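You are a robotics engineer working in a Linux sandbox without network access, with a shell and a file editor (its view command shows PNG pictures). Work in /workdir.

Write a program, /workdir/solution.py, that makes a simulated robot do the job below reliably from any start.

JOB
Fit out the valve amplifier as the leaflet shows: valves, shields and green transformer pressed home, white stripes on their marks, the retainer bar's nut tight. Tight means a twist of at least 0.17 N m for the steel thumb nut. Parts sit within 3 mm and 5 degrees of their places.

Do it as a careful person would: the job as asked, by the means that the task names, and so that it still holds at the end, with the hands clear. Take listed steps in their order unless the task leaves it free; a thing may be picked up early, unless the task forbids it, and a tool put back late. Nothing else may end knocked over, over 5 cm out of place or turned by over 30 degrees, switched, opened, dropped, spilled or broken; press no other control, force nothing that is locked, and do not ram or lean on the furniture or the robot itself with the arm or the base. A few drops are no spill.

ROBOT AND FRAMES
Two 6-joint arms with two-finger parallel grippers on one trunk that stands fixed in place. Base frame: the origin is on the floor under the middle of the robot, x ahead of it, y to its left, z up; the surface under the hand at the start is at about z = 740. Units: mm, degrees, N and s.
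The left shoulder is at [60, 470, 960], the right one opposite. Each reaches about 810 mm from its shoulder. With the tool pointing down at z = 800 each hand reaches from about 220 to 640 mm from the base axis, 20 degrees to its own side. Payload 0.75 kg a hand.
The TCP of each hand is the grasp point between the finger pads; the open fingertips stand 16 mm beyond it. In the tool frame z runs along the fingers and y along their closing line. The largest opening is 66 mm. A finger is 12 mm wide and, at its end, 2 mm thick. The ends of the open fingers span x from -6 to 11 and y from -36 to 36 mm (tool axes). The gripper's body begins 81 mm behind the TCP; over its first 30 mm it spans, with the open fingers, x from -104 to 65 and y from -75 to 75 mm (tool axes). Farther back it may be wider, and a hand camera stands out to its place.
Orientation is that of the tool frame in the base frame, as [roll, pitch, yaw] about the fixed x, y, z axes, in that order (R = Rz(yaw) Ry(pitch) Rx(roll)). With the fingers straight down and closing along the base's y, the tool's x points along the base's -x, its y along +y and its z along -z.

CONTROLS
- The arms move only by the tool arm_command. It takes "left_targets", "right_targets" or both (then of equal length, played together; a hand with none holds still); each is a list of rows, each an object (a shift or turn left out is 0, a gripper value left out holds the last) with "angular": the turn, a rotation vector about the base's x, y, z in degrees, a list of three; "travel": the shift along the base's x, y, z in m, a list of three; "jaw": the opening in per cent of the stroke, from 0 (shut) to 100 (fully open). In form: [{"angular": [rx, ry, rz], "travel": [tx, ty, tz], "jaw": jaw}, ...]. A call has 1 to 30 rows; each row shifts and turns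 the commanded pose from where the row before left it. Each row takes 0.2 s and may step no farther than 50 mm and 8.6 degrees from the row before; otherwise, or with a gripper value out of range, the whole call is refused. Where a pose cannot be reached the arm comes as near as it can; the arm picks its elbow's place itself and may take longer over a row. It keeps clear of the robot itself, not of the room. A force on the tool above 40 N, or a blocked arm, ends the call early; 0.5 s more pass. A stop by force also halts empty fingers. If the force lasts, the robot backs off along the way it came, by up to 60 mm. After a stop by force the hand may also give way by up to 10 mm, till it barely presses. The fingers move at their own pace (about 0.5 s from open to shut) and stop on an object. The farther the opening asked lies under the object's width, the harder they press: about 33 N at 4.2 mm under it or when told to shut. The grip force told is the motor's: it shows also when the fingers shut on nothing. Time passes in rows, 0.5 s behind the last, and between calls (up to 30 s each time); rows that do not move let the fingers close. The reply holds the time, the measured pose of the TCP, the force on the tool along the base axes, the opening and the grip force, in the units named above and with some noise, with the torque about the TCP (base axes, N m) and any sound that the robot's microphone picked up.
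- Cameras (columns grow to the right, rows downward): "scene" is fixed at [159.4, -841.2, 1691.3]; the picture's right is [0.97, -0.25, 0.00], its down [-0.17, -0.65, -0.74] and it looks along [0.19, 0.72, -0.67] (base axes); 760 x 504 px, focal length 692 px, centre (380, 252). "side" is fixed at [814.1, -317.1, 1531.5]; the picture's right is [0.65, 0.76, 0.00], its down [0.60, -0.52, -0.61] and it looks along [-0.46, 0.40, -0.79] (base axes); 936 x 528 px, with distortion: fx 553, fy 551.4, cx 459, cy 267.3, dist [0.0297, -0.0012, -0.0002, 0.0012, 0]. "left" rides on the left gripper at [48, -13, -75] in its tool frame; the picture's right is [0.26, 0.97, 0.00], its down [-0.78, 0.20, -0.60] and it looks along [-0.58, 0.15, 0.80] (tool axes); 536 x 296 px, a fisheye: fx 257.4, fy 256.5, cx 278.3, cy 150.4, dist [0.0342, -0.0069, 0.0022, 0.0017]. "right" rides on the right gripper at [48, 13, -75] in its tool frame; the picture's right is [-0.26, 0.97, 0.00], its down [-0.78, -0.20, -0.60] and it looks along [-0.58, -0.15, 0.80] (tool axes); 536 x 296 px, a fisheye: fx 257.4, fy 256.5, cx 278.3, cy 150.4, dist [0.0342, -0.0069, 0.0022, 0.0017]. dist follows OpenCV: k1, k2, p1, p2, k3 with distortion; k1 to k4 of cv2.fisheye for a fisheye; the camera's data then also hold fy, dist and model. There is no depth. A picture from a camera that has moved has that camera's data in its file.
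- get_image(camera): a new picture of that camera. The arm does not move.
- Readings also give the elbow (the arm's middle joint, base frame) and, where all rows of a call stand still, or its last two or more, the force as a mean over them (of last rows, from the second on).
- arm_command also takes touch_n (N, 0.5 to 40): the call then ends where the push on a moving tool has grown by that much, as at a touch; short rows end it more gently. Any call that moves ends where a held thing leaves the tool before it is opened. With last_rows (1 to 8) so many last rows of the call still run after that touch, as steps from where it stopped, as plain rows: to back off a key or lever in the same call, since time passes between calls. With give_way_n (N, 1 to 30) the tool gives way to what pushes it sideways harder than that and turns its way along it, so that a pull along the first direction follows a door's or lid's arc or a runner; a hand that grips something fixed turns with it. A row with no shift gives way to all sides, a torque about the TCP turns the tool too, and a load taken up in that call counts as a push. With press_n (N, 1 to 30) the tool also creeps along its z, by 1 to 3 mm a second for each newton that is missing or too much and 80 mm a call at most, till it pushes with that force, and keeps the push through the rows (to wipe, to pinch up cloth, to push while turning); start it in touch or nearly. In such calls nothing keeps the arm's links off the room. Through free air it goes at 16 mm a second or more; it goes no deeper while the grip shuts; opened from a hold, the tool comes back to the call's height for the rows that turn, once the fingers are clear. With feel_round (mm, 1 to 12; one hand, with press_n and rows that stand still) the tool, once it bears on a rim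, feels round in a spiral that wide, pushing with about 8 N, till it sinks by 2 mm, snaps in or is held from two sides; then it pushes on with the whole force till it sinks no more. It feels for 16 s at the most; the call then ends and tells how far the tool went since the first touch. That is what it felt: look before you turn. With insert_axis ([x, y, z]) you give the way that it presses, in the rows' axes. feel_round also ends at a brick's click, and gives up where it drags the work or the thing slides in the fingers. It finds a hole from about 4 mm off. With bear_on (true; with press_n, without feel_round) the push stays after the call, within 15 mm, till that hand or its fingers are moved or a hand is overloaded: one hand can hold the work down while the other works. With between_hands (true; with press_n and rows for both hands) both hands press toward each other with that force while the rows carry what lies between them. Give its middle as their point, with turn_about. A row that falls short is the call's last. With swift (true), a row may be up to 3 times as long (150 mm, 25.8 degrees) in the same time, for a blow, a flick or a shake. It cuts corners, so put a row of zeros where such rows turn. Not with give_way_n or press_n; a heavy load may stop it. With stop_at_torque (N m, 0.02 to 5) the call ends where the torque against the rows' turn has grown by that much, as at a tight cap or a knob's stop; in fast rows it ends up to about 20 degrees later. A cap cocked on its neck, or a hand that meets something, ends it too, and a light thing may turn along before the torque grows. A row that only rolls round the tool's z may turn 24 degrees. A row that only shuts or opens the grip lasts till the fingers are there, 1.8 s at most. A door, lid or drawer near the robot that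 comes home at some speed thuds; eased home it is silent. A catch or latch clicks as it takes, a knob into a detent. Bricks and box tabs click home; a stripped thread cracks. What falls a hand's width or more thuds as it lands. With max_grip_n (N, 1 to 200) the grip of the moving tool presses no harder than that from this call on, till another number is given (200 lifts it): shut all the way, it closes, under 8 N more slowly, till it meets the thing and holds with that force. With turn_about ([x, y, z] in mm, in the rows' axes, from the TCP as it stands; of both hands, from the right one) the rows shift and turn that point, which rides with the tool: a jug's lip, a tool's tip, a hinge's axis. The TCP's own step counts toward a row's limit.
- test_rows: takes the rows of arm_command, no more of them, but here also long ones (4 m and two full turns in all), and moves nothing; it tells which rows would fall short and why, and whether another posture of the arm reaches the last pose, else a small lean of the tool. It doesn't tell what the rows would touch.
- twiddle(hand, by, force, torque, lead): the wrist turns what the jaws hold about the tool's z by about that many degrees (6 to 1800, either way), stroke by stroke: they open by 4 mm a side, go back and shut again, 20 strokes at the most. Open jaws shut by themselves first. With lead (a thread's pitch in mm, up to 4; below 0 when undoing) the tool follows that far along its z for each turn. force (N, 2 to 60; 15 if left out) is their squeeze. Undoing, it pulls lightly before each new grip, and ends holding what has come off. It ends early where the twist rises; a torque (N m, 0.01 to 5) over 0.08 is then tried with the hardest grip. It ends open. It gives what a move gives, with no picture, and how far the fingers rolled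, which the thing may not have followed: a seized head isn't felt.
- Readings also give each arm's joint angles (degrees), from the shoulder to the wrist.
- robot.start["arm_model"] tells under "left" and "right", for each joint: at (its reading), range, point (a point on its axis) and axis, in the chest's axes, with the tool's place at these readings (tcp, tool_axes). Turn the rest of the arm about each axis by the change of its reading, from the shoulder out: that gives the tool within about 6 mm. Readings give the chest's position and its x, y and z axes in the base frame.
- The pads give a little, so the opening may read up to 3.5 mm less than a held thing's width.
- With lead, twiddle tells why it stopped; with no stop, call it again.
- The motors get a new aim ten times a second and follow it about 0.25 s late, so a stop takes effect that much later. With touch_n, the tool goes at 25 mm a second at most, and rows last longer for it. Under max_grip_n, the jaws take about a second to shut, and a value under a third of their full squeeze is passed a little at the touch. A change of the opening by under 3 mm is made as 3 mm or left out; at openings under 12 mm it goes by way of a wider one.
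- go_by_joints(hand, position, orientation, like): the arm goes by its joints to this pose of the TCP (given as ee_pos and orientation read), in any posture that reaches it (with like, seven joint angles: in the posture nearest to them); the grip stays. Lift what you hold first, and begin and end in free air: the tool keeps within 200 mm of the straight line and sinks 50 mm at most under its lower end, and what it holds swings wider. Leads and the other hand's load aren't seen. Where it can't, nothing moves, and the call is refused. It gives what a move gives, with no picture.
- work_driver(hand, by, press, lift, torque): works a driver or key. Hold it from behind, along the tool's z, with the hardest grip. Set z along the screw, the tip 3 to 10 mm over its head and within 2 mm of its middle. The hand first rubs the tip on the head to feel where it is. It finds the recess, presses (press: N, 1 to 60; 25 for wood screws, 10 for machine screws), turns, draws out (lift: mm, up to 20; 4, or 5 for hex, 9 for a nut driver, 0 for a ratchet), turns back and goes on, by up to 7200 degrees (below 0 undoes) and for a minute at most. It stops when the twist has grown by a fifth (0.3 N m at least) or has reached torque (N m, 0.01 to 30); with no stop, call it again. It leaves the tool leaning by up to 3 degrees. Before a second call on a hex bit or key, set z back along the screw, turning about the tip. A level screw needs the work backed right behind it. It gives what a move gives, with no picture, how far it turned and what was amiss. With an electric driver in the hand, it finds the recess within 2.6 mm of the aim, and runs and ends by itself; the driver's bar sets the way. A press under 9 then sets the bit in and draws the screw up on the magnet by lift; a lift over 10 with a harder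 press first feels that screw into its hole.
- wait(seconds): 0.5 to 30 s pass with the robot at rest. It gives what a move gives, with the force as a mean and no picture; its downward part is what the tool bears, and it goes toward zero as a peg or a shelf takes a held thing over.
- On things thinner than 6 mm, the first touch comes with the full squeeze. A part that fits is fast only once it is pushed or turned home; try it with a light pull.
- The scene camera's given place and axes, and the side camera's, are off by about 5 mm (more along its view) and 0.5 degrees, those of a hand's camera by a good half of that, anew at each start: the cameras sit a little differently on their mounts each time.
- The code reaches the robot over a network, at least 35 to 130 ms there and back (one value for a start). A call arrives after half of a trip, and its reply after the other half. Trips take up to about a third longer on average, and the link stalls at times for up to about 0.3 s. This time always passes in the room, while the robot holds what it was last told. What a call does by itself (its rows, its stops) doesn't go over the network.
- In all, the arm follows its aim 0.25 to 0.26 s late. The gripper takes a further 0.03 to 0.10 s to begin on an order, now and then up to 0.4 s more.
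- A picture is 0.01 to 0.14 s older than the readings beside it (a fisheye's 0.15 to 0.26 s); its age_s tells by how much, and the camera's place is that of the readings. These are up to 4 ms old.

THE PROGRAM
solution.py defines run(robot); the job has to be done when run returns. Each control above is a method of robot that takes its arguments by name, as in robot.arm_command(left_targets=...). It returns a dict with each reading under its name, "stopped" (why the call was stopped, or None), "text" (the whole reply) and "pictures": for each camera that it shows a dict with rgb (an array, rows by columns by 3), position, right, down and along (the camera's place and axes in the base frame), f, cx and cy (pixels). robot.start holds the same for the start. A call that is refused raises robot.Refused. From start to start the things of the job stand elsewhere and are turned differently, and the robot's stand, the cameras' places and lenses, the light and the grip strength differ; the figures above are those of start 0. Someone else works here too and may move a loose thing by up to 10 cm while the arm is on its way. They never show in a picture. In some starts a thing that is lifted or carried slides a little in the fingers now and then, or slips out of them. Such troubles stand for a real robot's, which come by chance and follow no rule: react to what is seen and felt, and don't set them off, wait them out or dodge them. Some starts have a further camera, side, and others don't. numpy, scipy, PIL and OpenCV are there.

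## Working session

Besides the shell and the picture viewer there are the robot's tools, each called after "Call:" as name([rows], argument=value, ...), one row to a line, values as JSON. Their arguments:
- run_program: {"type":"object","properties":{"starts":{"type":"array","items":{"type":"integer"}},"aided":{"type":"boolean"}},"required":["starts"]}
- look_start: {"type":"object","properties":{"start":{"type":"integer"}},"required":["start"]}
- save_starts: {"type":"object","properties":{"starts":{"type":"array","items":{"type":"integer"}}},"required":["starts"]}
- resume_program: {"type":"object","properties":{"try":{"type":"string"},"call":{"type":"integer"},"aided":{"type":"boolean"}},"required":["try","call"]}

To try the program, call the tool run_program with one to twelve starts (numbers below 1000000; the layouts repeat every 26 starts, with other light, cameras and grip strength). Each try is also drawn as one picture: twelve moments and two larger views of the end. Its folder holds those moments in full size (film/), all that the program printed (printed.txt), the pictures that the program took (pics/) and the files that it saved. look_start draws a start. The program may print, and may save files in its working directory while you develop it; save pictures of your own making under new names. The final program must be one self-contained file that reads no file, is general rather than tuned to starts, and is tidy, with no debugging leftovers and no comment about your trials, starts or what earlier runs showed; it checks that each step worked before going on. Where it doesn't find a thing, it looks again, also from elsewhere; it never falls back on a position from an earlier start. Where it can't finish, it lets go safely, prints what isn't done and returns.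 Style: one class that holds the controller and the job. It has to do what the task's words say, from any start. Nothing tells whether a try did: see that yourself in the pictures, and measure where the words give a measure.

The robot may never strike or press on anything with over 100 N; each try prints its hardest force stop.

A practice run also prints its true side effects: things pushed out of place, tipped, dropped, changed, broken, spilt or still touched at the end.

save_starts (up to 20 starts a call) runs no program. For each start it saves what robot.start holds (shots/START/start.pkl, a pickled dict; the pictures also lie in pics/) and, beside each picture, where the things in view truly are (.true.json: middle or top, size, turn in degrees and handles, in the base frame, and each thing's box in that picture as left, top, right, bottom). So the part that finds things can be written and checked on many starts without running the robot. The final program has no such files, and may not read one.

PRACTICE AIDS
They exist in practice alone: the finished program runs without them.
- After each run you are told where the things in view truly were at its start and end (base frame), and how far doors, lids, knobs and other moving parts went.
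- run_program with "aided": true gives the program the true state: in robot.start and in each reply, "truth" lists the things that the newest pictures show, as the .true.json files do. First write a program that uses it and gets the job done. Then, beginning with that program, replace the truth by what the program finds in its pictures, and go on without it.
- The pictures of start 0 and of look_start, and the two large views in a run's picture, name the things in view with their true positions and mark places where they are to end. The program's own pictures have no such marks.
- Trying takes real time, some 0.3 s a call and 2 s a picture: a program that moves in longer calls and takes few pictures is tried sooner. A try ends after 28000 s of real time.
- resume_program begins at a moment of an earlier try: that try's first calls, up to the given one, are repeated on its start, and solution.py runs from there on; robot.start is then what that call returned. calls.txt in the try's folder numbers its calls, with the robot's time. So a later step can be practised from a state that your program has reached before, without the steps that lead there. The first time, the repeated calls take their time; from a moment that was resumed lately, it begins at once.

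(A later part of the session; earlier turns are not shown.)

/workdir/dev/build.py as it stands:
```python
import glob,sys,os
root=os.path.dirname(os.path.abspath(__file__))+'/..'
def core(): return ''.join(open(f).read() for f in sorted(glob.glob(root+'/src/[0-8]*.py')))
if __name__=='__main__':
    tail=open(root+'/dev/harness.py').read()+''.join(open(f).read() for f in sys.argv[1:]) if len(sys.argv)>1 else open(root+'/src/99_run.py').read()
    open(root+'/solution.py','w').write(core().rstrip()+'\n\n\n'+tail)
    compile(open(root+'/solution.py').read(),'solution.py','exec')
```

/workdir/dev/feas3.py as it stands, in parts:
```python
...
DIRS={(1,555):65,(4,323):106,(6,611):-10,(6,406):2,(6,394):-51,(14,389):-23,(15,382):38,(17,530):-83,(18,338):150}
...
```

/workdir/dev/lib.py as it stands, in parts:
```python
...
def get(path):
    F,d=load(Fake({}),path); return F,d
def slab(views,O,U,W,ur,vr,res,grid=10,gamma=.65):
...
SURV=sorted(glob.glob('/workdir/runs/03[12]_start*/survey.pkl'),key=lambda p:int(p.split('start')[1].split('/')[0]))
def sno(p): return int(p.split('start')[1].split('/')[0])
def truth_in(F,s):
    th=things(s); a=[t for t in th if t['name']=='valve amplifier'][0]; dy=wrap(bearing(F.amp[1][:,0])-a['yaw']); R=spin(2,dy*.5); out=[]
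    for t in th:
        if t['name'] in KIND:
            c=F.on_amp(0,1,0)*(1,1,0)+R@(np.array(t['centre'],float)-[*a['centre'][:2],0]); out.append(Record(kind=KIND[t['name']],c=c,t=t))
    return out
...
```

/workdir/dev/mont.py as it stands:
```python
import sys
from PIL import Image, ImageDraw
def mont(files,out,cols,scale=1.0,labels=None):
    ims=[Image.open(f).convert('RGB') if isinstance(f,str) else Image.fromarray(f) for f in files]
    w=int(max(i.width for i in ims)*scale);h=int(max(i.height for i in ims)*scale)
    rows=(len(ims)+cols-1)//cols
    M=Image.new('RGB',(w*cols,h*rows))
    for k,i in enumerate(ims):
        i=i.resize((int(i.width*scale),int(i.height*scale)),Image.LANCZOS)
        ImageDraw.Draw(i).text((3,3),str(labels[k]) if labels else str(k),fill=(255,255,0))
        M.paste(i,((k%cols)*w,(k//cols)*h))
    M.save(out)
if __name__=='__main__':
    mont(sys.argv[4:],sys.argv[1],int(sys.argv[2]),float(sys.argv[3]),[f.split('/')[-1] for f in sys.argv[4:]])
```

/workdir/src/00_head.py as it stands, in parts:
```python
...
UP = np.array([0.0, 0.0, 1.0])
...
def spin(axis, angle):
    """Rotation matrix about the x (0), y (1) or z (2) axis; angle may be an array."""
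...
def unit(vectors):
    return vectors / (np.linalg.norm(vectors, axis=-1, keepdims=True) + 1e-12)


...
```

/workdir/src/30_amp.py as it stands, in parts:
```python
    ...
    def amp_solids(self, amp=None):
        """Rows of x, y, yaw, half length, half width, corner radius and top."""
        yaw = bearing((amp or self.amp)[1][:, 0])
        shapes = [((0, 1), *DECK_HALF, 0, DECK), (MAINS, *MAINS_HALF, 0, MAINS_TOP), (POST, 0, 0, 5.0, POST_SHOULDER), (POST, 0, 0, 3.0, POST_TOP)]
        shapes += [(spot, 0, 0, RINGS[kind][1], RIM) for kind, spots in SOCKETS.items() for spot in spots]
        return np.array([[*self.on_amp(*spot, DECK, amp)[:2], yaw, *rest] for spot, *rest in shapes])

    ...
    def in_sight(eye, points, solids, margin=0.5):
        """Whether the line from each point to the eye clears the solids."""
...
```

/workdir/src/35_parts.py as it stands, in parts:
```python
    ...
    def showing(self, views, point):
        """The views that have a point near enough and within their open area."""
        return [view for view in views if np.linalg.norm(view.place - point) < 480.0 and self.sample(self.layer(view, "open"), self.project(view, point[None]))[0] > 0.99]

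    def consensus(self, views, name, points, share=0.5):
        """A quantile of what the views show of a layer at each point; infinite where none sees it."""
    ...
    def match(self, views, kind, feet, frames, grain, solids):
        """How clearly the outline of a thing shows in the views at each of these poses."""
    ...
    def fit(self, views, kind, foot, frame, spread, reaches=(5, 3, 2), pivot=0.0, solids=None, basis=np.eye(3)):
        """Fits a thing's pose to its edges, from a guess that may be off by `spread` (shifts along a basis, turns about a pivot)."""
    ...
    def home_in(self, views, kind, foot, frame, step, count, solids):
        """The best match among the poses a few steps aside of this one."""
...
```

View /workdir/start0/pics/000_side.png

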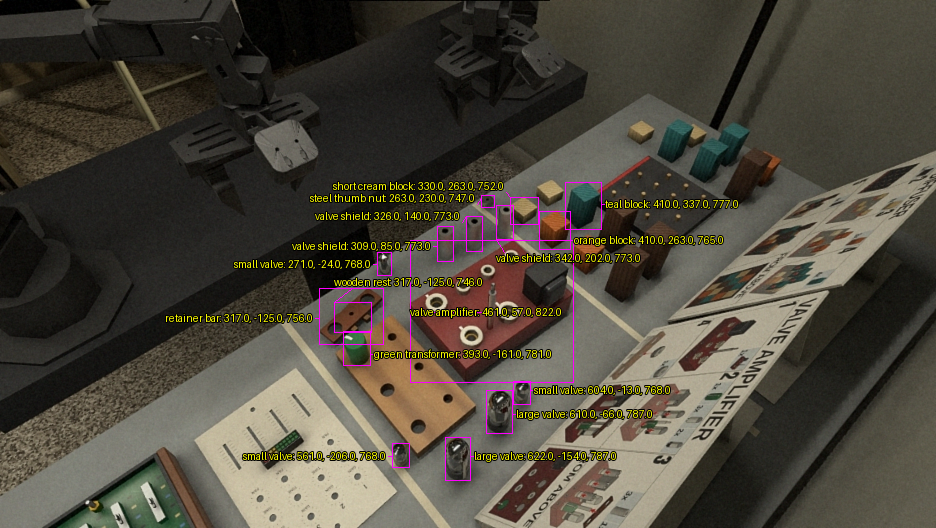

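```bash
cd /workdir/dev; export PYTHONPATH=$PYTHONPATH:.; cat > t16.py <<'E'
from lib import *
from feas3 import DIRS
out=[];lab=[]; keep=[]
for p in SURV:
    s=sno(p)
    if not any(k[0]==s for k in DIRS): continue
    F,d=get(p); V=d['views']
    for t in truth_in(F,s):
        if t.kind=='small' and t.t['tilt']>45:
            fr=spin(2,DIRS[s,int(t.t['centre'][0])])@spin(1,90); foot=t.c-28*fr[:,2]
            near=F.showing(V,t.c); so=F.amp_solids()
            foot,fr=F.home_in(near,'small',foot,fr,1.5,4,so); fit=F.fit(near,'small',foot,fr,(3,3,2,2,2,5),(2,2),33.,so)
            U=fit.frame[:,2]; W=np.cross(UP,U)
            near=[v for v in near if F.in_sight(v.place,(fit.foot+28*U)[None],so)[0]]
            near=sorted(near,key=lambda v:np.linalg.norm(v.place-t.c))
            for v in near[:5]:
                e=unit(v.place-t.c); W=unit(np.cross(e,U))
                out.append(slab([Record(**{**v.__dict__,'rgb':v.rgb.astype(np.float32)})],fit.foot,U,W,(-25,80),(-22,22),.33,grid=0,gamma=.75)); lab.append(f'{s} {np.linalg.norm(v.place-t.c):.0f}')
            while len(out)%5: out.append(out[-1]*0); lab.append('')
mont(out,'/tmp/m.png',5,1,lab)
E
python3 t16.py
```

```text
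(no output)
```

View /tmp/m.png

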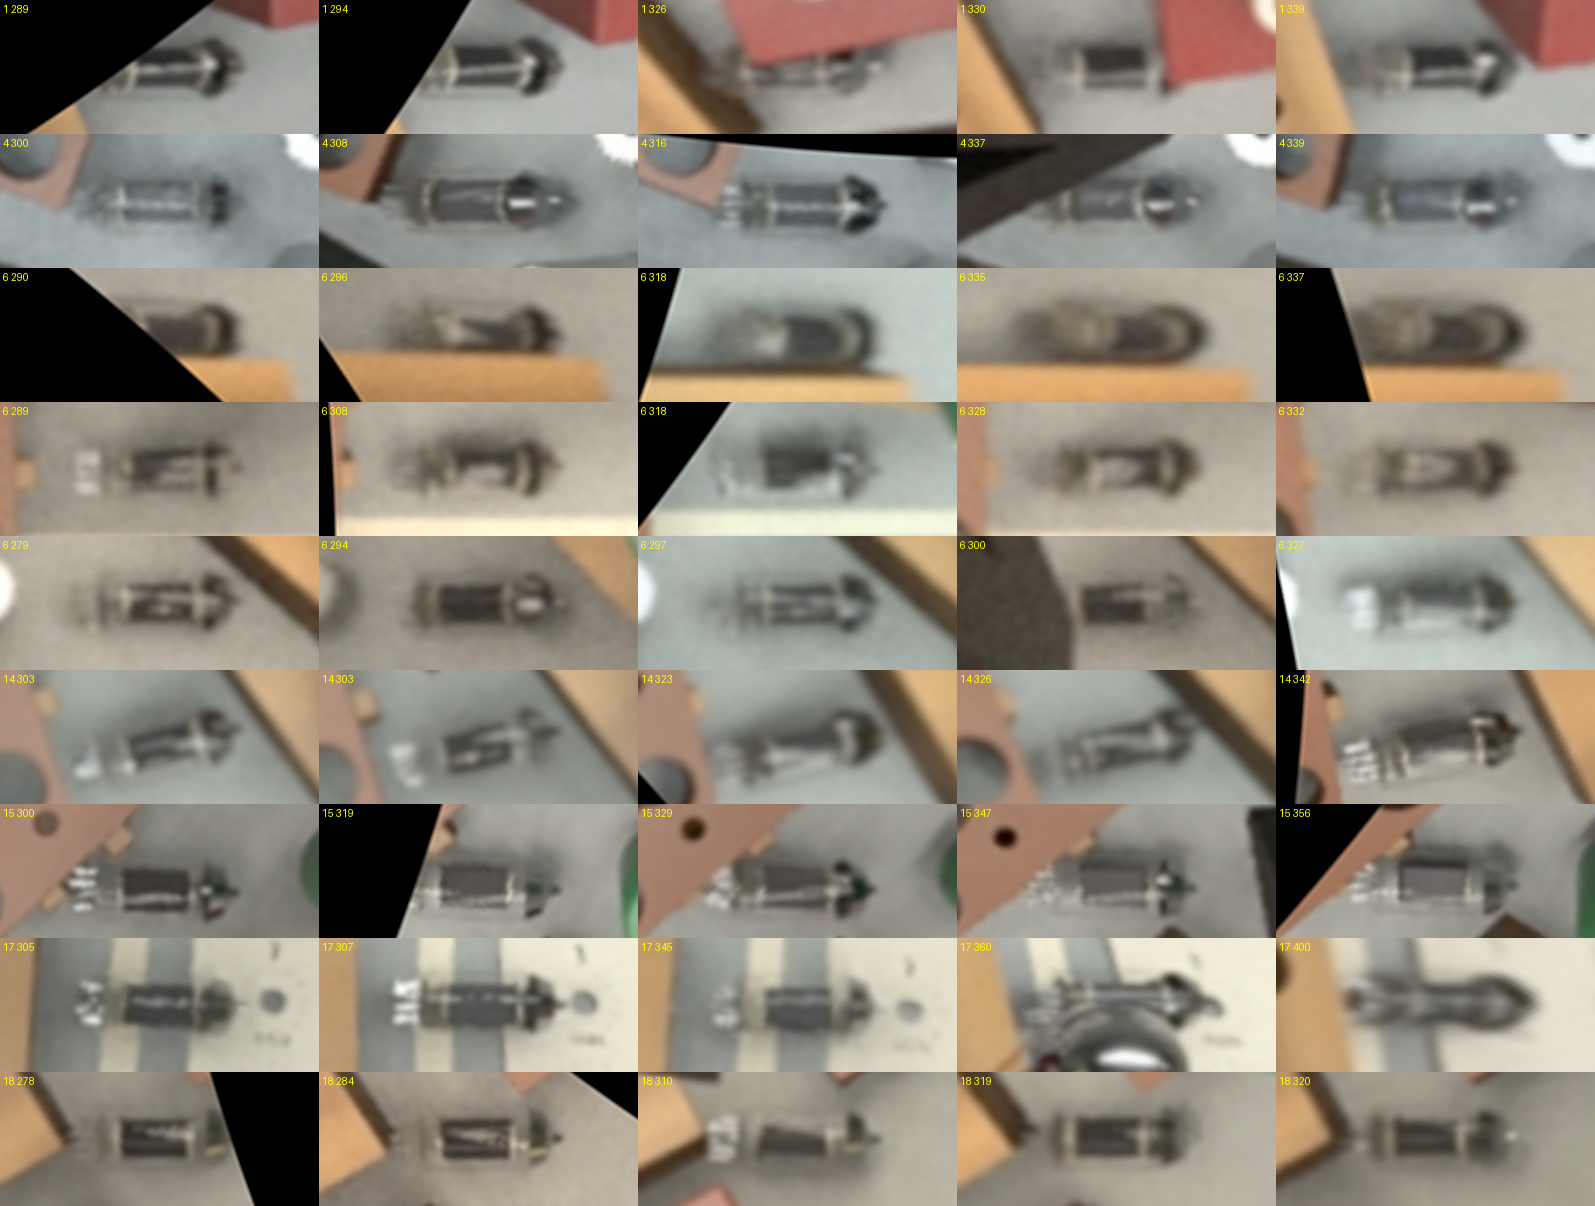

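```bash
cd /workdir/dev; export PYTHONPATH=$PYTHONPATH:.; cat > t17.py <<'E'
from lib import *
from feas3 import DIRS
def test(F,near,foot,fr,so,tag):
    res=[]
    for flip in (0,1):
        f,a=(foot+58*fr[:,2],spin(2,180)@fr) if flip else (foot,fr)
        f,a=F.home_in(near,'small',f,a,1.5,5,so); fit=F.fit(near,'small',f,a,(3,3,2,2,2,5),(2,2),33.,so)
        sc=F.match(near,'small',fit.foot[None],fit.frame[None],2.,so)[0]+fit.share/2
        U=fit.frame[:,2]; W=np.cross(UP,U)
        prof=[np.median(F.consensus(near,'light',fit.foot+z*U+np.array([-6,-3,0,3,6.])[:,None]*W)) for z in range(0,60,3)]
        res.append(sc); print(tag,flip,'%.2f'%sc,'shift %.1f'%((fit.foot+28*U-foot-28*fr[:,2])@fr[:,2]),' '.join('%2.0f'%min(100*p,99) for p in prof))
for p in SURV:
    s=sno(p)
    if not any(k[0]==s for k in DIRS): continue
    F,d=get(p); V=d['views']
    for t in truth_in(F,s):
        if t.kind=='small' and t.t['tilt']>45:
            fr=spin(2,DIRS[s,int(t.t['centre'][0])])@spin(1,90); foot=t.c-28*fr[:,2]
            test(F,F.showing(V,t.c),foot,fr,F.amp_solids(),s)
E
python3 t17.py; grep -n "small\|dump" ../runs/044_start4/printed.txt | head -30;  grep -n "small\|dump" ../runs/044_start1/printed.txt | head -30
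```

```text
1 0 1.00 shift 1.7 59 63 63 60 60 61 55 44 42 45 41 46 44 59 64 58 50 52 65 68
1 1 0.77 shift 11.5 96 93 88 78 65 53 51 58 65 60 49 47 44 40 34 37 51 59 58 59
4 0 0.89 shift -0.0 74 66 61 62 62 58 56 55 56 58 59 63 66 49 49 46 52 59 65 73
4 1 0.68 shift 10.0 93 88 82 73 65 59 51 45 47 54 66 63 58 58 55 54 56 57 63 60
6 0 0.71 shift -0.3 59 56 54 55 56 60 64 63 60 50 42 39 36 40 44 51 45 45 65 87
6 1 0.62 shift 7.8 99 99 96 78 53 44 48 50 41 36 36 38 41 52 63 66 64 61 57 55
6 0 0.99 shift -0.6 80 77 71 61 52 55 63 62 57 63 55 55 40 40 49 49 47 61 84 95
6 1 0.78 shift 8.6 99 99 99 95 83 56 46 49 45 40 42 55 48 53 56 58 60 51 54 65
6 0 0.99 shift 0.1 84 80 76 61 59 61 57 46 48 52 51 48 49 57 65 49 45 55 72 79
6 1 0.77 shift -2.8 68 50 50 52 62 55 47 45 52 48 46 51 63 60 56 63 82 82 87 88
14 0 0.86 shift 2.9 80 80 79 64 57 58 60 58 55 52 49 46 49 52 68 55 42 45 59 72
14 1 0.57 shift 1.4 38 64 72 66 54 61 54 54 49 48 55 54 59 56 57 60 66 80 83 81
15 0 0.77 shift 1.9 79 86 71 58 62 55 50 51 51 52 52 53 49 59 58 53 55 63 73 85
15 1 0.73 shift 12.7 84 91 92 88 77 67 57 55 60 60 52 52 52 52 51 51 50 53 59 56
17 0 0.84 shift 0.3 78 74 71 62 54 56 60 61 53 52 50 50 54 56 53 49 49 62 75 99
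17 1 0.73 shift 11.5 99 99 99 89 72 63 51 47 54 58 51 49 48 50 54 54 52 58 58 60
18 0 0.95 shift -0.0 72 77 77 60 67 53 42 43 43 44 45 44 48 61 56 41 41 59 73 87
18 1 0.76 shift 10.6 98 97 96 91 74 61 46 40 54 59 52 44 43 43 42 40 41 49 67 61
1:dump survey call 67 t 79.8
5:  #67 take_stock(0) bar[314.,-210.,751.]1.11 green[393.,-202.,751.]1.19 large[579.,-44.,740.]1.19 large[627.,-194.,740.]1.12 shield[319.,23.,739.]1.25 shield[340.,-70.,739.]1.24 shield[306.,78.,739.]1.23 small[574.,10.,741.]1.26 small[270.,-28.,741.]1.04 small[316.,-89.,749.]0.84 nut[287.,-84.,739.]1.20
6:dump m0 call 67 t 79.8
7:  #67 next_move(0) ==== small (26.0, -41.0): small at [270.,-28.,741.] left merit 10.5 lean 15 head -143 h 43 aside None t 80
22:dump m1 call 113 t 172.4
23:  #113 next_move(0) ==== small (-26.0, -41.0): small at [574.,10.,741.] left merit 2.0 lean 40 head -75 h 35 aside None t 172
38:dump m2 call 147 t 242.8
39:  #147 next_move(0) ==== small (-78.0, -41.0): small at [316.,-89.,749.] right merit 1.6 lean 60 head -76 h 29 aside [277.,-26.,740.] t 243
46:dump m3 call 171 t 294.1
47:  #171 next_move(0) ==== small (-78.0, -41.0): small at [279.,-23.,737.] left merit 10.4 lean 10 head -133 h 43 aside None t 294
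49:small valve: the right arm was stopped: out of reach
50:dump m4 call 174 t 305.0
51:  #174 next_move(0) ==== small (-78.0, -41.0): small at [279.,-23.,737.] left merit 10.2 lean 5 head 39 h 35 aside None t 305
53:small valve: the right arm was stopped: out of reach
54:dump m5 call 177 t 316.7
55:  #177 next_move(0) ==== small (-78.0, -41.0): small at [279.,-23.,737.] left merit 10.0 lean 0 head -163 h 35 aside None t 317
57:  advance raised: a small valve is not where it was
58:small valve: a small valve is not where it was
59:dump m6 call 181 t 332.7
63:dump m7 call 185 t 341.6
72:  #258 look_again(73) bar[314.,-211.,751.]1.07 green[393.,-202.,752.]1.14 large[579.,-44.,740.]1.10 large[627.,-194.,740.]1.07 shield[319.,23.,739.]1.23 shield[340.,-70.,739.]1.19 shield[306.,78.,739.]1.16 nut[287.,-84.,740.]1.22 small[287.,-75.,753.]1.17
97:dump m8 call 306 t 515.9
106:dump m9 call 328 t 559.3
115:dump m10 call 349 t 597.0
145:dump m11 call 429 t 719.0
170:dump m12 call 488 t 814.9
171:  #488 next_move(0) ==== small (-78.0, -41.0): small at [287.,-75.,753.] left merit -5.5 lean 75 head -253 h 28 aside None t 815
172:  advance raised: neither hand can take the small valve to its place
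173:small valve: neither hand can take the small valve to its place
174:dump m13 call 489 t 829.2
1:dump survey call 67 t 81.5
5:  #67 take_stock(0) bar[316.,-106.,750.]1.10 green[617.,-54.,740.]1.29 large[546.,-105.,753.]1.17 large[471.,-106.,753.]1.14 shield[311.,42.,739.]1.19 shield[305.,128.,739.]1.18 shield[304.,205.,739.]1.13 small[358.,71.,741.]1.15 small[380.,-149.,743.]1.02 small[546.,-12.,750.]0.99 nut[358.,260.,739.]1.05
6:dump m0 call 67 t 81.5
7:  #67 next_move(0) ==== small (-78.0, -41.0): small at [380.,-149.,743.] left merit 9.0 lean 40 head -68 h 35 aside None t 82
22:dump m1 call 105 t 162.7
23:  #105 next_move(0) ==== small (-26.0, -41.0): small at [358.,71.,741.] left merit 10.2 lean 10 head 29 h 35 aside None t 163
38:dump m2 call 141 t 238.8
39:  #141 next_move(0) ==== small (26.0, -41.0): small at [546.,-12.,750.] left merit -20.8 lean 65 head 65 h 45 aside [280.,-6.,740.] t 239
40:  advance raised: neither hand can take the small valve to its place
41:small valve: neither hand can take the small valve to its place
42:dump m3 call 142 t 251.3
43:  #142 next_move(0) ==== small (26.0, -41.0): small at [546.,-12.,750.] left merit -20.8 lean 65 head 65 h 45 aside [280.,-6.,740.] t 251
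44:  advance raised: neither hand can take the small valve to its place
45:small valve: neither hand can take the small valve to its place
46:dump m4 call 142 t 251.3
47:  #142 next_move(0) ==== small (26.0, -41.0): small at [546.,-12.,750.] left merit -20.8 lean 65 head 65 h 45 aside [280.,-6.,740.] t 251
48:  advance raised: neither hand can take the small valve to its place
49:small valve: neither hand can take the small valve to its place
50:dump m5 call 142 t 251.3
54:dump m6 call 142 t 251.3
58:dump m7 call 142 t 251.3
76:dump m8 call 142 t 251.3
77:END {('small', (26.0, -41.0)): 3, ('green', (80.0, -41.0)): 3} left [('small', (26.0, -41.0)), ('green', (80.0, -41.0)), ('large', (0.0, 41.0)), ('large', (74.0, 41.0)), ('shield', (26.0, -41.0)), ('shield', (-78.0, -41.0)), ('shield', (-26.0, -41.0)), ('bar', (37.0, 41.0)), ('nut', (37.0, 41.0))] real 612 cpu 127
```

```bash
cd /workdir/runs; for s in 2 3 5; do echo == $s; grep -n "take_stock\|next_move\|raised\|END\|state" 044_start$s/printed.txt | cut -c1-330 | head -40; done; sed -n 106,170p 044_start4/printed.txt | cut -c1-220
```

```text
== 2
5:  #67 take_stock(0) bar[306.,-30.,752.]1.06 green[553.,168.,739.]1.18 large[562.,-65.,752.]1.20 large[488.,-63.,752.]1.12 shield[267.,98.,739.]1.25 shield[319.,134.,740.]1.19 shield[601.,78.,740.]1.00 small[288.,183.,742.]1.18 small[262.,-34.,741.]0.99 small[370.,-21.,741.]0.90 nut[421.,303.,739.]1.13
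7:  #67 next_move(0) ==== large (74.0, 41.0): large at [562.,-65.,752.] right merit 8.2 lean 40 head -269 h 44 aside None t 86
31:  #132 advance(65) state vaam:822/-89 lava:840/-89
33:  #132 next_move(0) ==== green (80.0, -41.0): green at [553.,168.,739.] left merit 8.8 lean 5 head -82 h 54 aside None t 208
56:  #193 advance(61) state vaam:822/-89 lava:840/-89 grtr:823/-90
58:  #193 next_move(0) ==== small (26.0, -41.0): small at [370.,-21.,741.] left merit 9.5 lean 20 head -0 h 43 aside None t 301
72:  #226 advance(33) state vaam:822/-89 lava:840/-89 smva:824 grtr:823/-90
74:  #226 next_move(0) ==== small (-26.0, -41.0): small at [288.,183.,742.] left merit 10.3 lean 5 head -45 h 43 aside None t 356
89:  #261 advance(35) state vaam:822/-89 lava:840/-89 smva:824 smva:824 grtr:823/-90
91:  #261 next_move(0) ==== small (-78.0, -41.0): small at [262.,-34.,741.] left merit 9.9 lean 15 head -187 h 27 aside None t 410
104:  advance raised: the small valve did not snap in
118:  #320 advance(22) state vaam:822/-89 lava:840/-89 smva:824 smva:824 smva:824 grtr:823/-90
120:  #320 next_move(0) ==== large (0.0, 41.0): large at [488.,-63.,752.] left merit 9.5 lean 35 head -59 h 59 aside None t 494
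140:  #361 advance(41) state vaam:822/-89 lava:840/-90 lava:840/-89 smva:824 smva:824 smva:824 grtr:823/-90
142:  #361 next_move(0) ==== shield (26.0, -41.0): shield at [601.,78.,740.] left merit 8.4 lean 30 head -33 h 45 aside None t 556
157:  advance raised: a small valve popped out under its shield
163:  #406 advance(11) state vaam:822/-89 lava:840/-90 lava:840/-89 smva:824 smva:824 smva:824 grtr:823/-90
165:  #406 next_move(0) ==== small (26.0, -41.0): small at [397.,128.,796.] left merit 9.9 lean 15 head -67 h 43 aside None t 629
171:  #429 advance(23) state vaam:822/-89 lava:840/-90 lava:840/-89 smva:824 smva:824 smva:824 grtr:823/-90
173:  #429 next_move(0) ==== shield (26.0, -41.0): shield at [319.,134.,740.] left merit 8.9 lean 15 head 25 h 45 aside None t 661
190:  advance raised: a small valve popped out under its shield
196:  #472 advance(10) state vaam:822/-89 lava:840/-90 lava:840/-89 smva:824 smva:824 smva:824 grtr:823/-90
198:  #472 next_move(0) ==== small (26.0, -41.0): small at [397.,128.,796.] left merit 9.3 lean 10 head 61 h 35 aside None t 730
204:  #496 advance(24) state vaam:822/-89 lava:840/-90 lava:840/-90 smva:824 smva:824 smva:824 grtr:823/-90
206:  #496 next_move(0) ==== shield (26.0, -41.0): shield at [352.,-75.,741.] left merit 8.8 lean 20 head -24 h 45 aside None t 764
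222:  advance raised: a small valve popped out under its shield
228:  #543 advance(11) state vaam:822/-89 lava:840/-90 lava:840/-90 smva:824 smva:825 smva:824 grtr:823/-90
230:  #543 next_move(0) ==== small (26.0, -41.0): small at [397.,128.,796.] left merit 8.9 lean -5 head -119 h 43 aside None t 836
236:  #563 advance(20) state vaam:822/-89 lava:840/-90 lava:840/-90 smva:824 smva:824 smva:824 grtr:823/-90
238:  #563 next_move(0) ==== shield (-78.0, -41.0): nut at [421.,303.,739.] left merit 4.1 lean 10 head -90 h 17 aside [271.,169.,740.] t 865
244:  #583 advance(20) state vaam:822/-89 lava:840/-90 lava:840/-90 smva:824 smva:824 smva:824 grtr:823/-90
246:  #583 next_move(0) ==== shield (-78.0, -41.0): shield at [267.,98.,739.] left merit 9.3 lean 15 head -201 h 32 aside None t 897
261:  #621 advance(38) state vaam:822/-89 lava:840/-90 lava:840/-90 smva:824 smva:824 smva:824 grtr:823/-90 vash:823
263:  #621 next_move(0) ==== shield (-26.0, -41.0): shield at [323.,65.,740.] left merit 9.3 lean 15 head -15 h 32 aside None t 954
282:  advance raised: a small valve popped out under its shield
288:  #669 advance(10) state vaam:822/-89 lava:840/-90 lava:840/-90 smva:825 smva:824 smva:824 grtr:823/-90 vash:823
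290:  #669 next_move(0) ==== small (-26.0, -41.0): small at [396.,180.,796.] left merit 10.2 lean 10 head -89 h 43 aside None t 1025
296:  #689 advance(20) state vaam:822/-89 lava:840/-90 lava:840/-90 smva:824 smva:824 smva:824 grtr:823/-90 vash:823
298:  #689 next_move(0) ==== shield (-26.0, -41.0): shield at [336.,287.,737.] left merit 9.2 lean 15 head -87 h 32 aside None t 1053
313:  #729 advance(40) state vaam:822/-89 lava:840/-90 lava:840/-90 smva:824 smva:824 smva:824 grtr:823/-90 vash:823 vash:823
== 3
5:  #67 take_stock(0) bar[337.,-80.,751.]1.07 green[657.,-5.,740.]1.34 large[344.,-176.,741.]1.15 large[309.,115.,740.]1.03 shield[371.,17.,739.]1.23 shield[346.,193.,740.]1.19 shield[361.,249.,739.]1.13 small[681.,-157.,742.]1.28 small[652.,-98.,742.]1.26 small[639.,161.,755.]1.23
7:  #67 next_move(0) ==== large (74.0, 41.0): green at [657.,-5.,740.] right merit -0.7 lean 60 head 33 h 54 aside [388.,153.,740.] t 80
16:  #100 advance(33) state vaam:822/-89
18:  #100 next_move(0) ==== large (74.0, 41.0): small at [639.,161.,755.] left merit 0.4 lean 25 head -60 h 43 aside [328.,23.,740.] t 148
24:  #126 advance(26) state vaam:822/-89
26:  #126 next_move(0) ==== large (74.0, 41.0): large at [344.,-176.,741.] right merit 7.8 lean 45 head -242 h 44 aside None t 198
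56:  #200 advance(74) state vaam:822/-89 lava:840/-93
58:  #200 next_move(0) ==== green (80.0, -41.0): green at [390.,157.,739.] left merit 9.5 lean 10 head -11 h 54 aside None t 311
83:  #242 advance(42) state vaam:822/-89 lava:840/-93 grtr:823/-92
85:  #242 next_move(0) ==== small (26.0, -41.0): small at [681.,-157.,742.] right merit 9.5 lean 40 head 36 h 27 aside [388.,-107.,740.] t 367
92:  #268 advance(26) state vaam:822/-89 lava:840/-93 grtr:823/-92
94:  #268 next_move(0) ==== small (26.0, -41.0): small at [652.,-98.,742.] right merit 8.7 lean 40 head 31 h 43 aside [378.,-27.,740.] t 416
101:  #296 advance(28) state vaam:822/-89 lava:840/-93 grtr:823/-92
103:  #296 next_move(0) ==== small (26.0, -41.0): small at [390.,-103.,739.] left merit 9.3 lean 40 head -21 h 43 aside None t 460
117:  #334 advance(38) state vaam:822/-89 lava:840/-93 smva:824 grtr:823/-92
119:  #334 next_move(0) ==== small (-26.0, -41.0): small at [378.,-24.,738.] left merit 8.4 lean 5 head -91 h 43 aside None t 526
133:  #370 advance(36) state vaam:822/-89 lava:840/-93 smva:824 smva:824 grtr:823/-92
135:  #370 next_move(0) ==== small (-78.0, -41.0): small at [330.,22.,737.] left merit 9.5 lean 25 head 22 h 35 aside None t 578
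151:  #411 advance(41) state vaam:822/-89 lava:840/-93 smva:824 smva:824 smva:824 grtr:823/-92
153:  #411 next_move(0) ==== large (0.0, 41.0): large at [309.,115.,740.] left merit 10.4 lean 20 head -29 h 59 aside None t 637
177:  #473 advance(62) state vaam:822/-89 lava:840/-91 lava:840/-93 smva:824 smva:824 smva:824 grtr:823/-92
179:  #473 next_move(0) ==== shield (26.0, -41.0): shield at [371.,17.,739.] left merit 8.9 lean 15 head 4 h 45 aside None t 721
195:  #515 advance(42) state vaam:822/-89 lava:840/-91 lava:840/-93 smva:824 smva:824 smva:824 grtr:823/-92 vash:823
197:  #515 next_move(0) ==== shield (-26.0, -41.0): shield at [361.,249.,739.] left merit 9.4 lean 15 head -99 h 32 aside None t 779
211:  #552 advance(37) state vaam:822/-89 lava:840/-91 lava:840/-93 smva:824 smva:824 smva:824 grtr:823/-92 vash:823 vash:823
213:  #552 next_move(0) ==== shield (-78.0, -41.0): shield at [346.,193.,740.] left merit 9.4 lean 15 head 16 h 32 aside None t 829
227:  #589 advance(37) state vaam:822/-89 lava:840/-91 lava:840/-93 smva:824 smva:824 smva:824 grtr:823/-92 vash:823 vash:823 vash:823
229:  #589 next_move(0) ==== bar (37.0, 41.0): bar at [337.,-80.,751.] left merit 6.1 lean 30 head -84 h 10 aside None t 881
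243:  #619 advance(30) state vaam:822/-89 reba:888/-88 lava:840/-91 lava:840/-93 smva:824 smva:824 smva:824 grtr:823/-92 vash:823 vash:823 vash:823
246:  #675 next_move(0) ==== nut (37.0, 41.0): nut at [635.,163.,740.] left merit -11.4 lean 20 head -52 h 17 aside [328.,3.,740.] t 985
247:  advance raised: neither hand can take the thumb nut to its place
250:  #675 next_move(0) ==== nut (37.0, 41.0): nut at [635.,163.,740.] left merit -11.4 lean 20 head -52 h 17 aside [328.,3.,740.] t 985
251:  advance raised: neither hand can take the thumb nut to its place
254:  #675 next_move(0) ==== nut (37.0, 41.0): nut at [635.,163.,740.] left merit -11.4 lean 20 head -52 h 17 aside [328.,3.,740.] t 985
255:  advance raised: neither hand can take the thumb nut to its place
258:  #675 next_move(0) ==== nut (37.0, 41.0): nut at [635.,163.,740.] left merit -11.4 lean 20 head -52 h 17 aside [328.,3.,740.] t 985
259:  advance raised: neither hand can take the thumb nut to its place
262:  #675 next_move(0) ==== nut (37.0, 41.0): nut at [635.,163.,740.] left merit -11.4 lean 20 head -52 h 17 aside [328.,3.,740.] t 985
263:  advance raised: neither hand can take the thumb nut to its place
266:  #675 next_move(0) ==== nut (37.0, 41.0): nut at [635.,163.,740.] left merit -11.4 lean 20 head -52 h 17 aside [328.,3.,740.] t 985
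== 5
5:  #67 take_stock(0) bar[299.,-234.,752.]1.12 green[390.,-260.,751.]1.21 large[318.,-63.,740.]1.13 large[256.,-130.,741.]1.05 shield[274.,-6.,740.]1.28 shield[326.,55.,739.]1.24 shield[271.,160.,740.]1.09 small[588.,-157.,741.]1.18 small[352.,-123.,755.]1.08 small[342.,-204.,740.]0.96
7:  #67 next_move(0) ==== green (80.0, -41.0): green at [390.,-260.,751.] right merit 8.8 lean 20 head -14 h 54 aside [274.,90.,740.] t 85
15:  #91 advance(24) state vaam:822/88
17:  #91 next_move(0) ==== green (80.0, -41.0): green at [274.,91.,737.] left merit 8.6 lean 30 head -98 h 54 aside None t 140
51:  #180 advance(89) state vaam:822/88 grtr:823/88
53:  #180 next_move(0) ==== small (26.0, -41.0): small at [588.,-157.,741.] right merit 9.6 lean 40 head 61 h 43 aside None t 280
67:  #216 advance(36) state vaam:822/88 smva:824 grtr:823/88
69:  #216 next_move(0) ==== small (-26.0, -41.0): small at [352.,-123.,755.] right merit 9.3 lean 20 head 45 h 27 aside None t 340
80:  advance raised: the small valve did not go into its socket
94:  #279 advance(27) state vaam:822/88 smva:824 smva:824 grtr:823/88
96:  #279 next_move(0) ==== small (-78.0, -41.0): small at [342.,-204.,740.] right merit 9.7 lean 15 head -1 h 43 aside None t 433
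111:  #320 advance(41) state vaam:822/88 smva:824 smva:824 smva:824 grtr:823/88
113:  #320 next_move(0) ==== large (0.0, 41.0): large at [318.,-63.,740.] right merit 10.8 lean 15 head -24 h 59 aside None t 496
135:  #371 advance(51) state vaam:822/88 lava:840/83 smva:824 smva:824 smva:824 grtr:823/88
137:  #371 next_move(0) ==== large (74.0, 41.0): large at [256.,-130.,741.] left merit 9.1 lean 20 head -83 h 59 aside None t 578
161:  #428 advance(57) state vaam:822/88 lava:840/87 lava:840/83 smva:824 smva:824 smva:824 grtr:823/88
163:  #428 next_move(0) ==== shield (26.0, -41.0): shield at [326.,55.,739.] right merit 7.2 lean 40 head -11 h 58 aside None t 666
180:  advance raised: a small valve popped out under its shield
186:  #477 advance(9) state vaam:822/88 lava:840/87 lava:840/83 smva:824 smva:824 smva:824 grtr:823/88
188:  #477 next_move(0) ==== small (26.0, -41.0): small at [510.,16.,796.] right merit 5.3 lean 35 head 88 h 43 aside None t 749
195:  #501 advance(24) state vaam:822/88 lava:840/87 lava:840/83 smva:824 smva:824 smva:824 grtr:823/88
197:  #501 next_move(0) ==== shield (26.0, -41.0): shield at [274.,-6.,740.] right merit 7.2 lean 40 head -241 h 58 aside None t 783
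214:  #545 advance(44) state vaam:822/88 lava:840/87 lava:840/83 smva:824 smva:824 smva:824 grtr:823/88 vash:823
216:  #545 next_move(0) ==== shield (-26.0, -41.0): shield at [271.,160.,740.] right merit 8.3 lean 30 head -264 h 45 aside None t 848
231:  #581 advance(36) state vaam:822/88 lava:840/87 lava:840/83 smva:824 smva:824 smva:824 grtr:823/88 vash:823 vash:823
233:  #581 next_move(0) ==== shield (-78.0, -41.0): shield at [341.,-120.,743.] right merit 9.4 lean 15 head 15 h 32 aside None t 902
235:  advance raised: a shield is not where it was
240:  next_move raised: it is not to be seen
241:  advance raised: it is not to be seen
247:  next_move raised: it is not to be seen
248:  advance raised: it is not to be seen
254:  next_move raised: it is not to be seen
255:  advance raised: it is not to be seen
272:END {('small', (-26.0, -41.0)): 1, ('shield', (26.0, -41.0)): 1, ('shield', (-78.0, -41.0)): 4} left [('shield', (-78.0, -41.0)), ('bar', (37.0, 41.0)), ('nut', (37.0, 41.0))] real 1887 cpu 97
dump m9 call 328 t 559.3
  #328 next_move(0) ==== large (0.0, 41.0): large at [579.,-44.,740.] right merit 8.3 lean 30 head 50 h 74 aside [327.,124.,740.] t 559
  #331 confirm(0) v0 score 1.03 moved [-0.3,0.3,-0.4] z 740.0 tilt [-0.,-0.2]
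  #336 confirm(0) v1 score 1.19 moved [-0.4,-0.4,1.1] z 741.1 tilt [-0.2,-0.4]
  #336 read_stripe(0) doubt 3.3 dir -100.0 true (-102.0, 0)
  #339 inspect(1) v2 share 0.81/0.81 change [0.1,-0.,0.4,0.,-0.1] gap 31.4
  #341 inspect(1) v3 share 0.67/0.67 change [-0.,1.2,0.2,0.2,0.] gap 31.4
  #346 touch_down(4) [2.8,2.3,13.3]
  #349 advance(21) state vaam:822/-89 smva:824 smva:824 grtr:823/-89
dump m10 call 349 t 597.0
  #349 next_move(0) ==== large (0.0, 41.0): large at [330.,126.,741.] left merit 8.5 lean 20 head -15 h 74 aside None t 597
  #354 confirm(0) v0 score 0.45 moved [-1.9,4.3,-1.3] z 740.0 tilt [0.,-0.]
  #360 confirm(0) v1 score 0.93 moved [3.4,-1.7,-0.5] z 739.6 tilt [-0.3,0.]
  #360 read_stripe(0) doubt 3.3 dir -52.5 true (-55.0, 0)
  #366 inspect(1) v2 share 0.71/0.71 change [0.1,0.1,1.1,0.9,-0.] gap 31.5
  #368 inspect(1) v3 share 0.78/0.78 change [-0.1,0.6,0.8,1.1,0.1] gap 31.5
  #368 sight_again(0) fit 0.78 share 0.76 n 102 off [0.8,-0.8,-0.4] [-1.2,0.2,0.] | true-est (tool x,y,z) [-2.,1.1,-2.6] tilt 12 est [12.,4.2]
  #370 inspect(1) v4 share 0.66/0.68 change [-0.2,0.5,0.6,1.2,0.1] gap 31.5
  #370 sight_again(0) fit 0.68 share 0.66 n 149 off [0.9,-1.3,-1.7] [-0.8,-0.4,0.1] | true-est (tool x,y,z) [0.2,-0.9,-1.8] tilt 1 est [-0.2,0.6]
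  #372 aim_over(1) [0.6,-0.5,1.9]
  #375 touch_down(3) [-0.2,0.1,-1.2]
  #378 touch_down(3) [2.4,-2.5,3.5]
  #379 inspect(1) v5 share 0.68/0.43 change [0.,0.2,1.5,0.2,0.1] gap 31.4
  #379 read_stripe(0) doubt 3.3 dir -103.0 true (-105.0, 2)
  #380 swivel(1) -44.0 turn 31.5 off [-4.6,-3.1,1.3] Tz 0.18
  #392 settle(1) MISS [-1.1,0.8,-1.9]
  #393 regrip(13) 80 gap 31.5
  #394 swivel(1) -51.2 turn -19.7 off [-2.9,-2.6,-0.1] Tz 0.12
  #406 regrip(12) 51 gap 31.3
  #407 inspect(1) v6 share 0.43/0.34 change [-0.1,0.4,-0.1,1.1,0.1] gap 31.3
  #407 read_stripe(0) doubt 1.0 dir 158.2 true (161.0, 1)
  #418 regrip(11) -36 gap 31.5
  #419 swivel(1) 23.7 turn 0.1 off [0.4,0.8,0.] Tz -0.06
  #420 inspect(1) v7 share 0.34/0.54 change [-0.1,0.8,0.1,1.,0.] gap 31.5
  #420 read_stripe(0) doubt 1.2 dir -178.0 true (-175.0, 1)
  #422 touch_down(2) [3.5,0.6,1.7]
   HEARD 426 ['heard: snap']
  #426 press(4) True [1.1,2.3,-1.7]
  #429 advance(80) state vaam:822/-89 lava:840/-85 smva:824 smva:824 grtr:823/-89
dump m11 call 429 t 719.0
  #429 next_move(0) ==== large (74.0, 41.0): large at [279.,150.,740.] right merit 9.2 lean 30 head -263 h 59 aside None t 719
  #434 confirm(0) v0 score 1.17 moved [-0.1,1.1,-0.1] z 740.0 tilt [-0.1,-0.1]
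  #441 confirm(0) v1 score 1.16 moved [0.2,-0.3,0.1] z 740.1 tilt [-0.2,-0.]
  #441 read_stripe(0) doubt 0.9 dir -91.2 true (-92.0, 0)
  #444 inspect(1) v2 share 0.78/0.78 change [0.2,1.3,-0.1,-0.4,-0.1] gap 31.3
  #446 inspect(1) v3 share 0.76/0.76 change [0.1,0.8,0.2,-0.5,-0.] gap 31.3
  #446 sight_again(0) fit 0.76 share 0.86 n 89 off [2.1,1.7,0.1] [0.5,-0.7,-0.1] | true-est (tool x,y,z) [2.,-1.6,-0.7] tilt 12 est [-11.6,3.2]
  #448 inspect(1) v4 share 0.60/0.60 change [-0.1,0.1,0.1,-0.3,0.] gap 31.3
  #448 sight_again(0) fit 0.60 share 0.62 n 110 off [0.5,2.3,-1.6] [0.,0.4,0.7] | true-est (tool x,y,z) [3.8,-0.9,-2.4] tilt 1 est [0.6,-0.5]
  #451 aim_over(1) [1.4,0.5,6.5]
  #454 touch_down(3) [-0.2,1.,7.2]
  #460 seek(6) True [-1.1,-3.7,-3.9]
  #463 touch_down(3) [0.3,0.5,4.7]
  #464 inspect(1) v5 share 0.60/0.63 change [0.1,0.3,-0.4,0.5,-0.1] gap 31.3
  #464 read_stripe(0) doubt 0.9 dir -111.7 true (-112.0, 2)
  #465 swivel(1) -54.0 turn 11.8 off [-0.6,1.1,-0.4] Tz 0.09
  #477 regrip(12) 24 gap 31.3
  #478 swivel(1) -11.8 turn 0.1 off [-0.4,-0.,0.1] Tz 0.08
  #479 inspect(1) v6 share 0.63/0.74 change [-0.4,0.2,-0.,0.3,0.1] gap 31.3
  #479 read_stripe(0) doubt 1.1 dir -177.5 true (-178.0, 0)
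  #481 touch_down(2) [0.9,2.2,1.9]
   HEARD 485 ['heard: snap']
  #485 press(4) True [-0.8,0.7,-1.8]
  #488 advance(59) state vaam:822/-89 lava:840/-85 lava:840/-89 smva:824 smva:824 grtr:823/-89
dump m12 call 488 t 814.9
```

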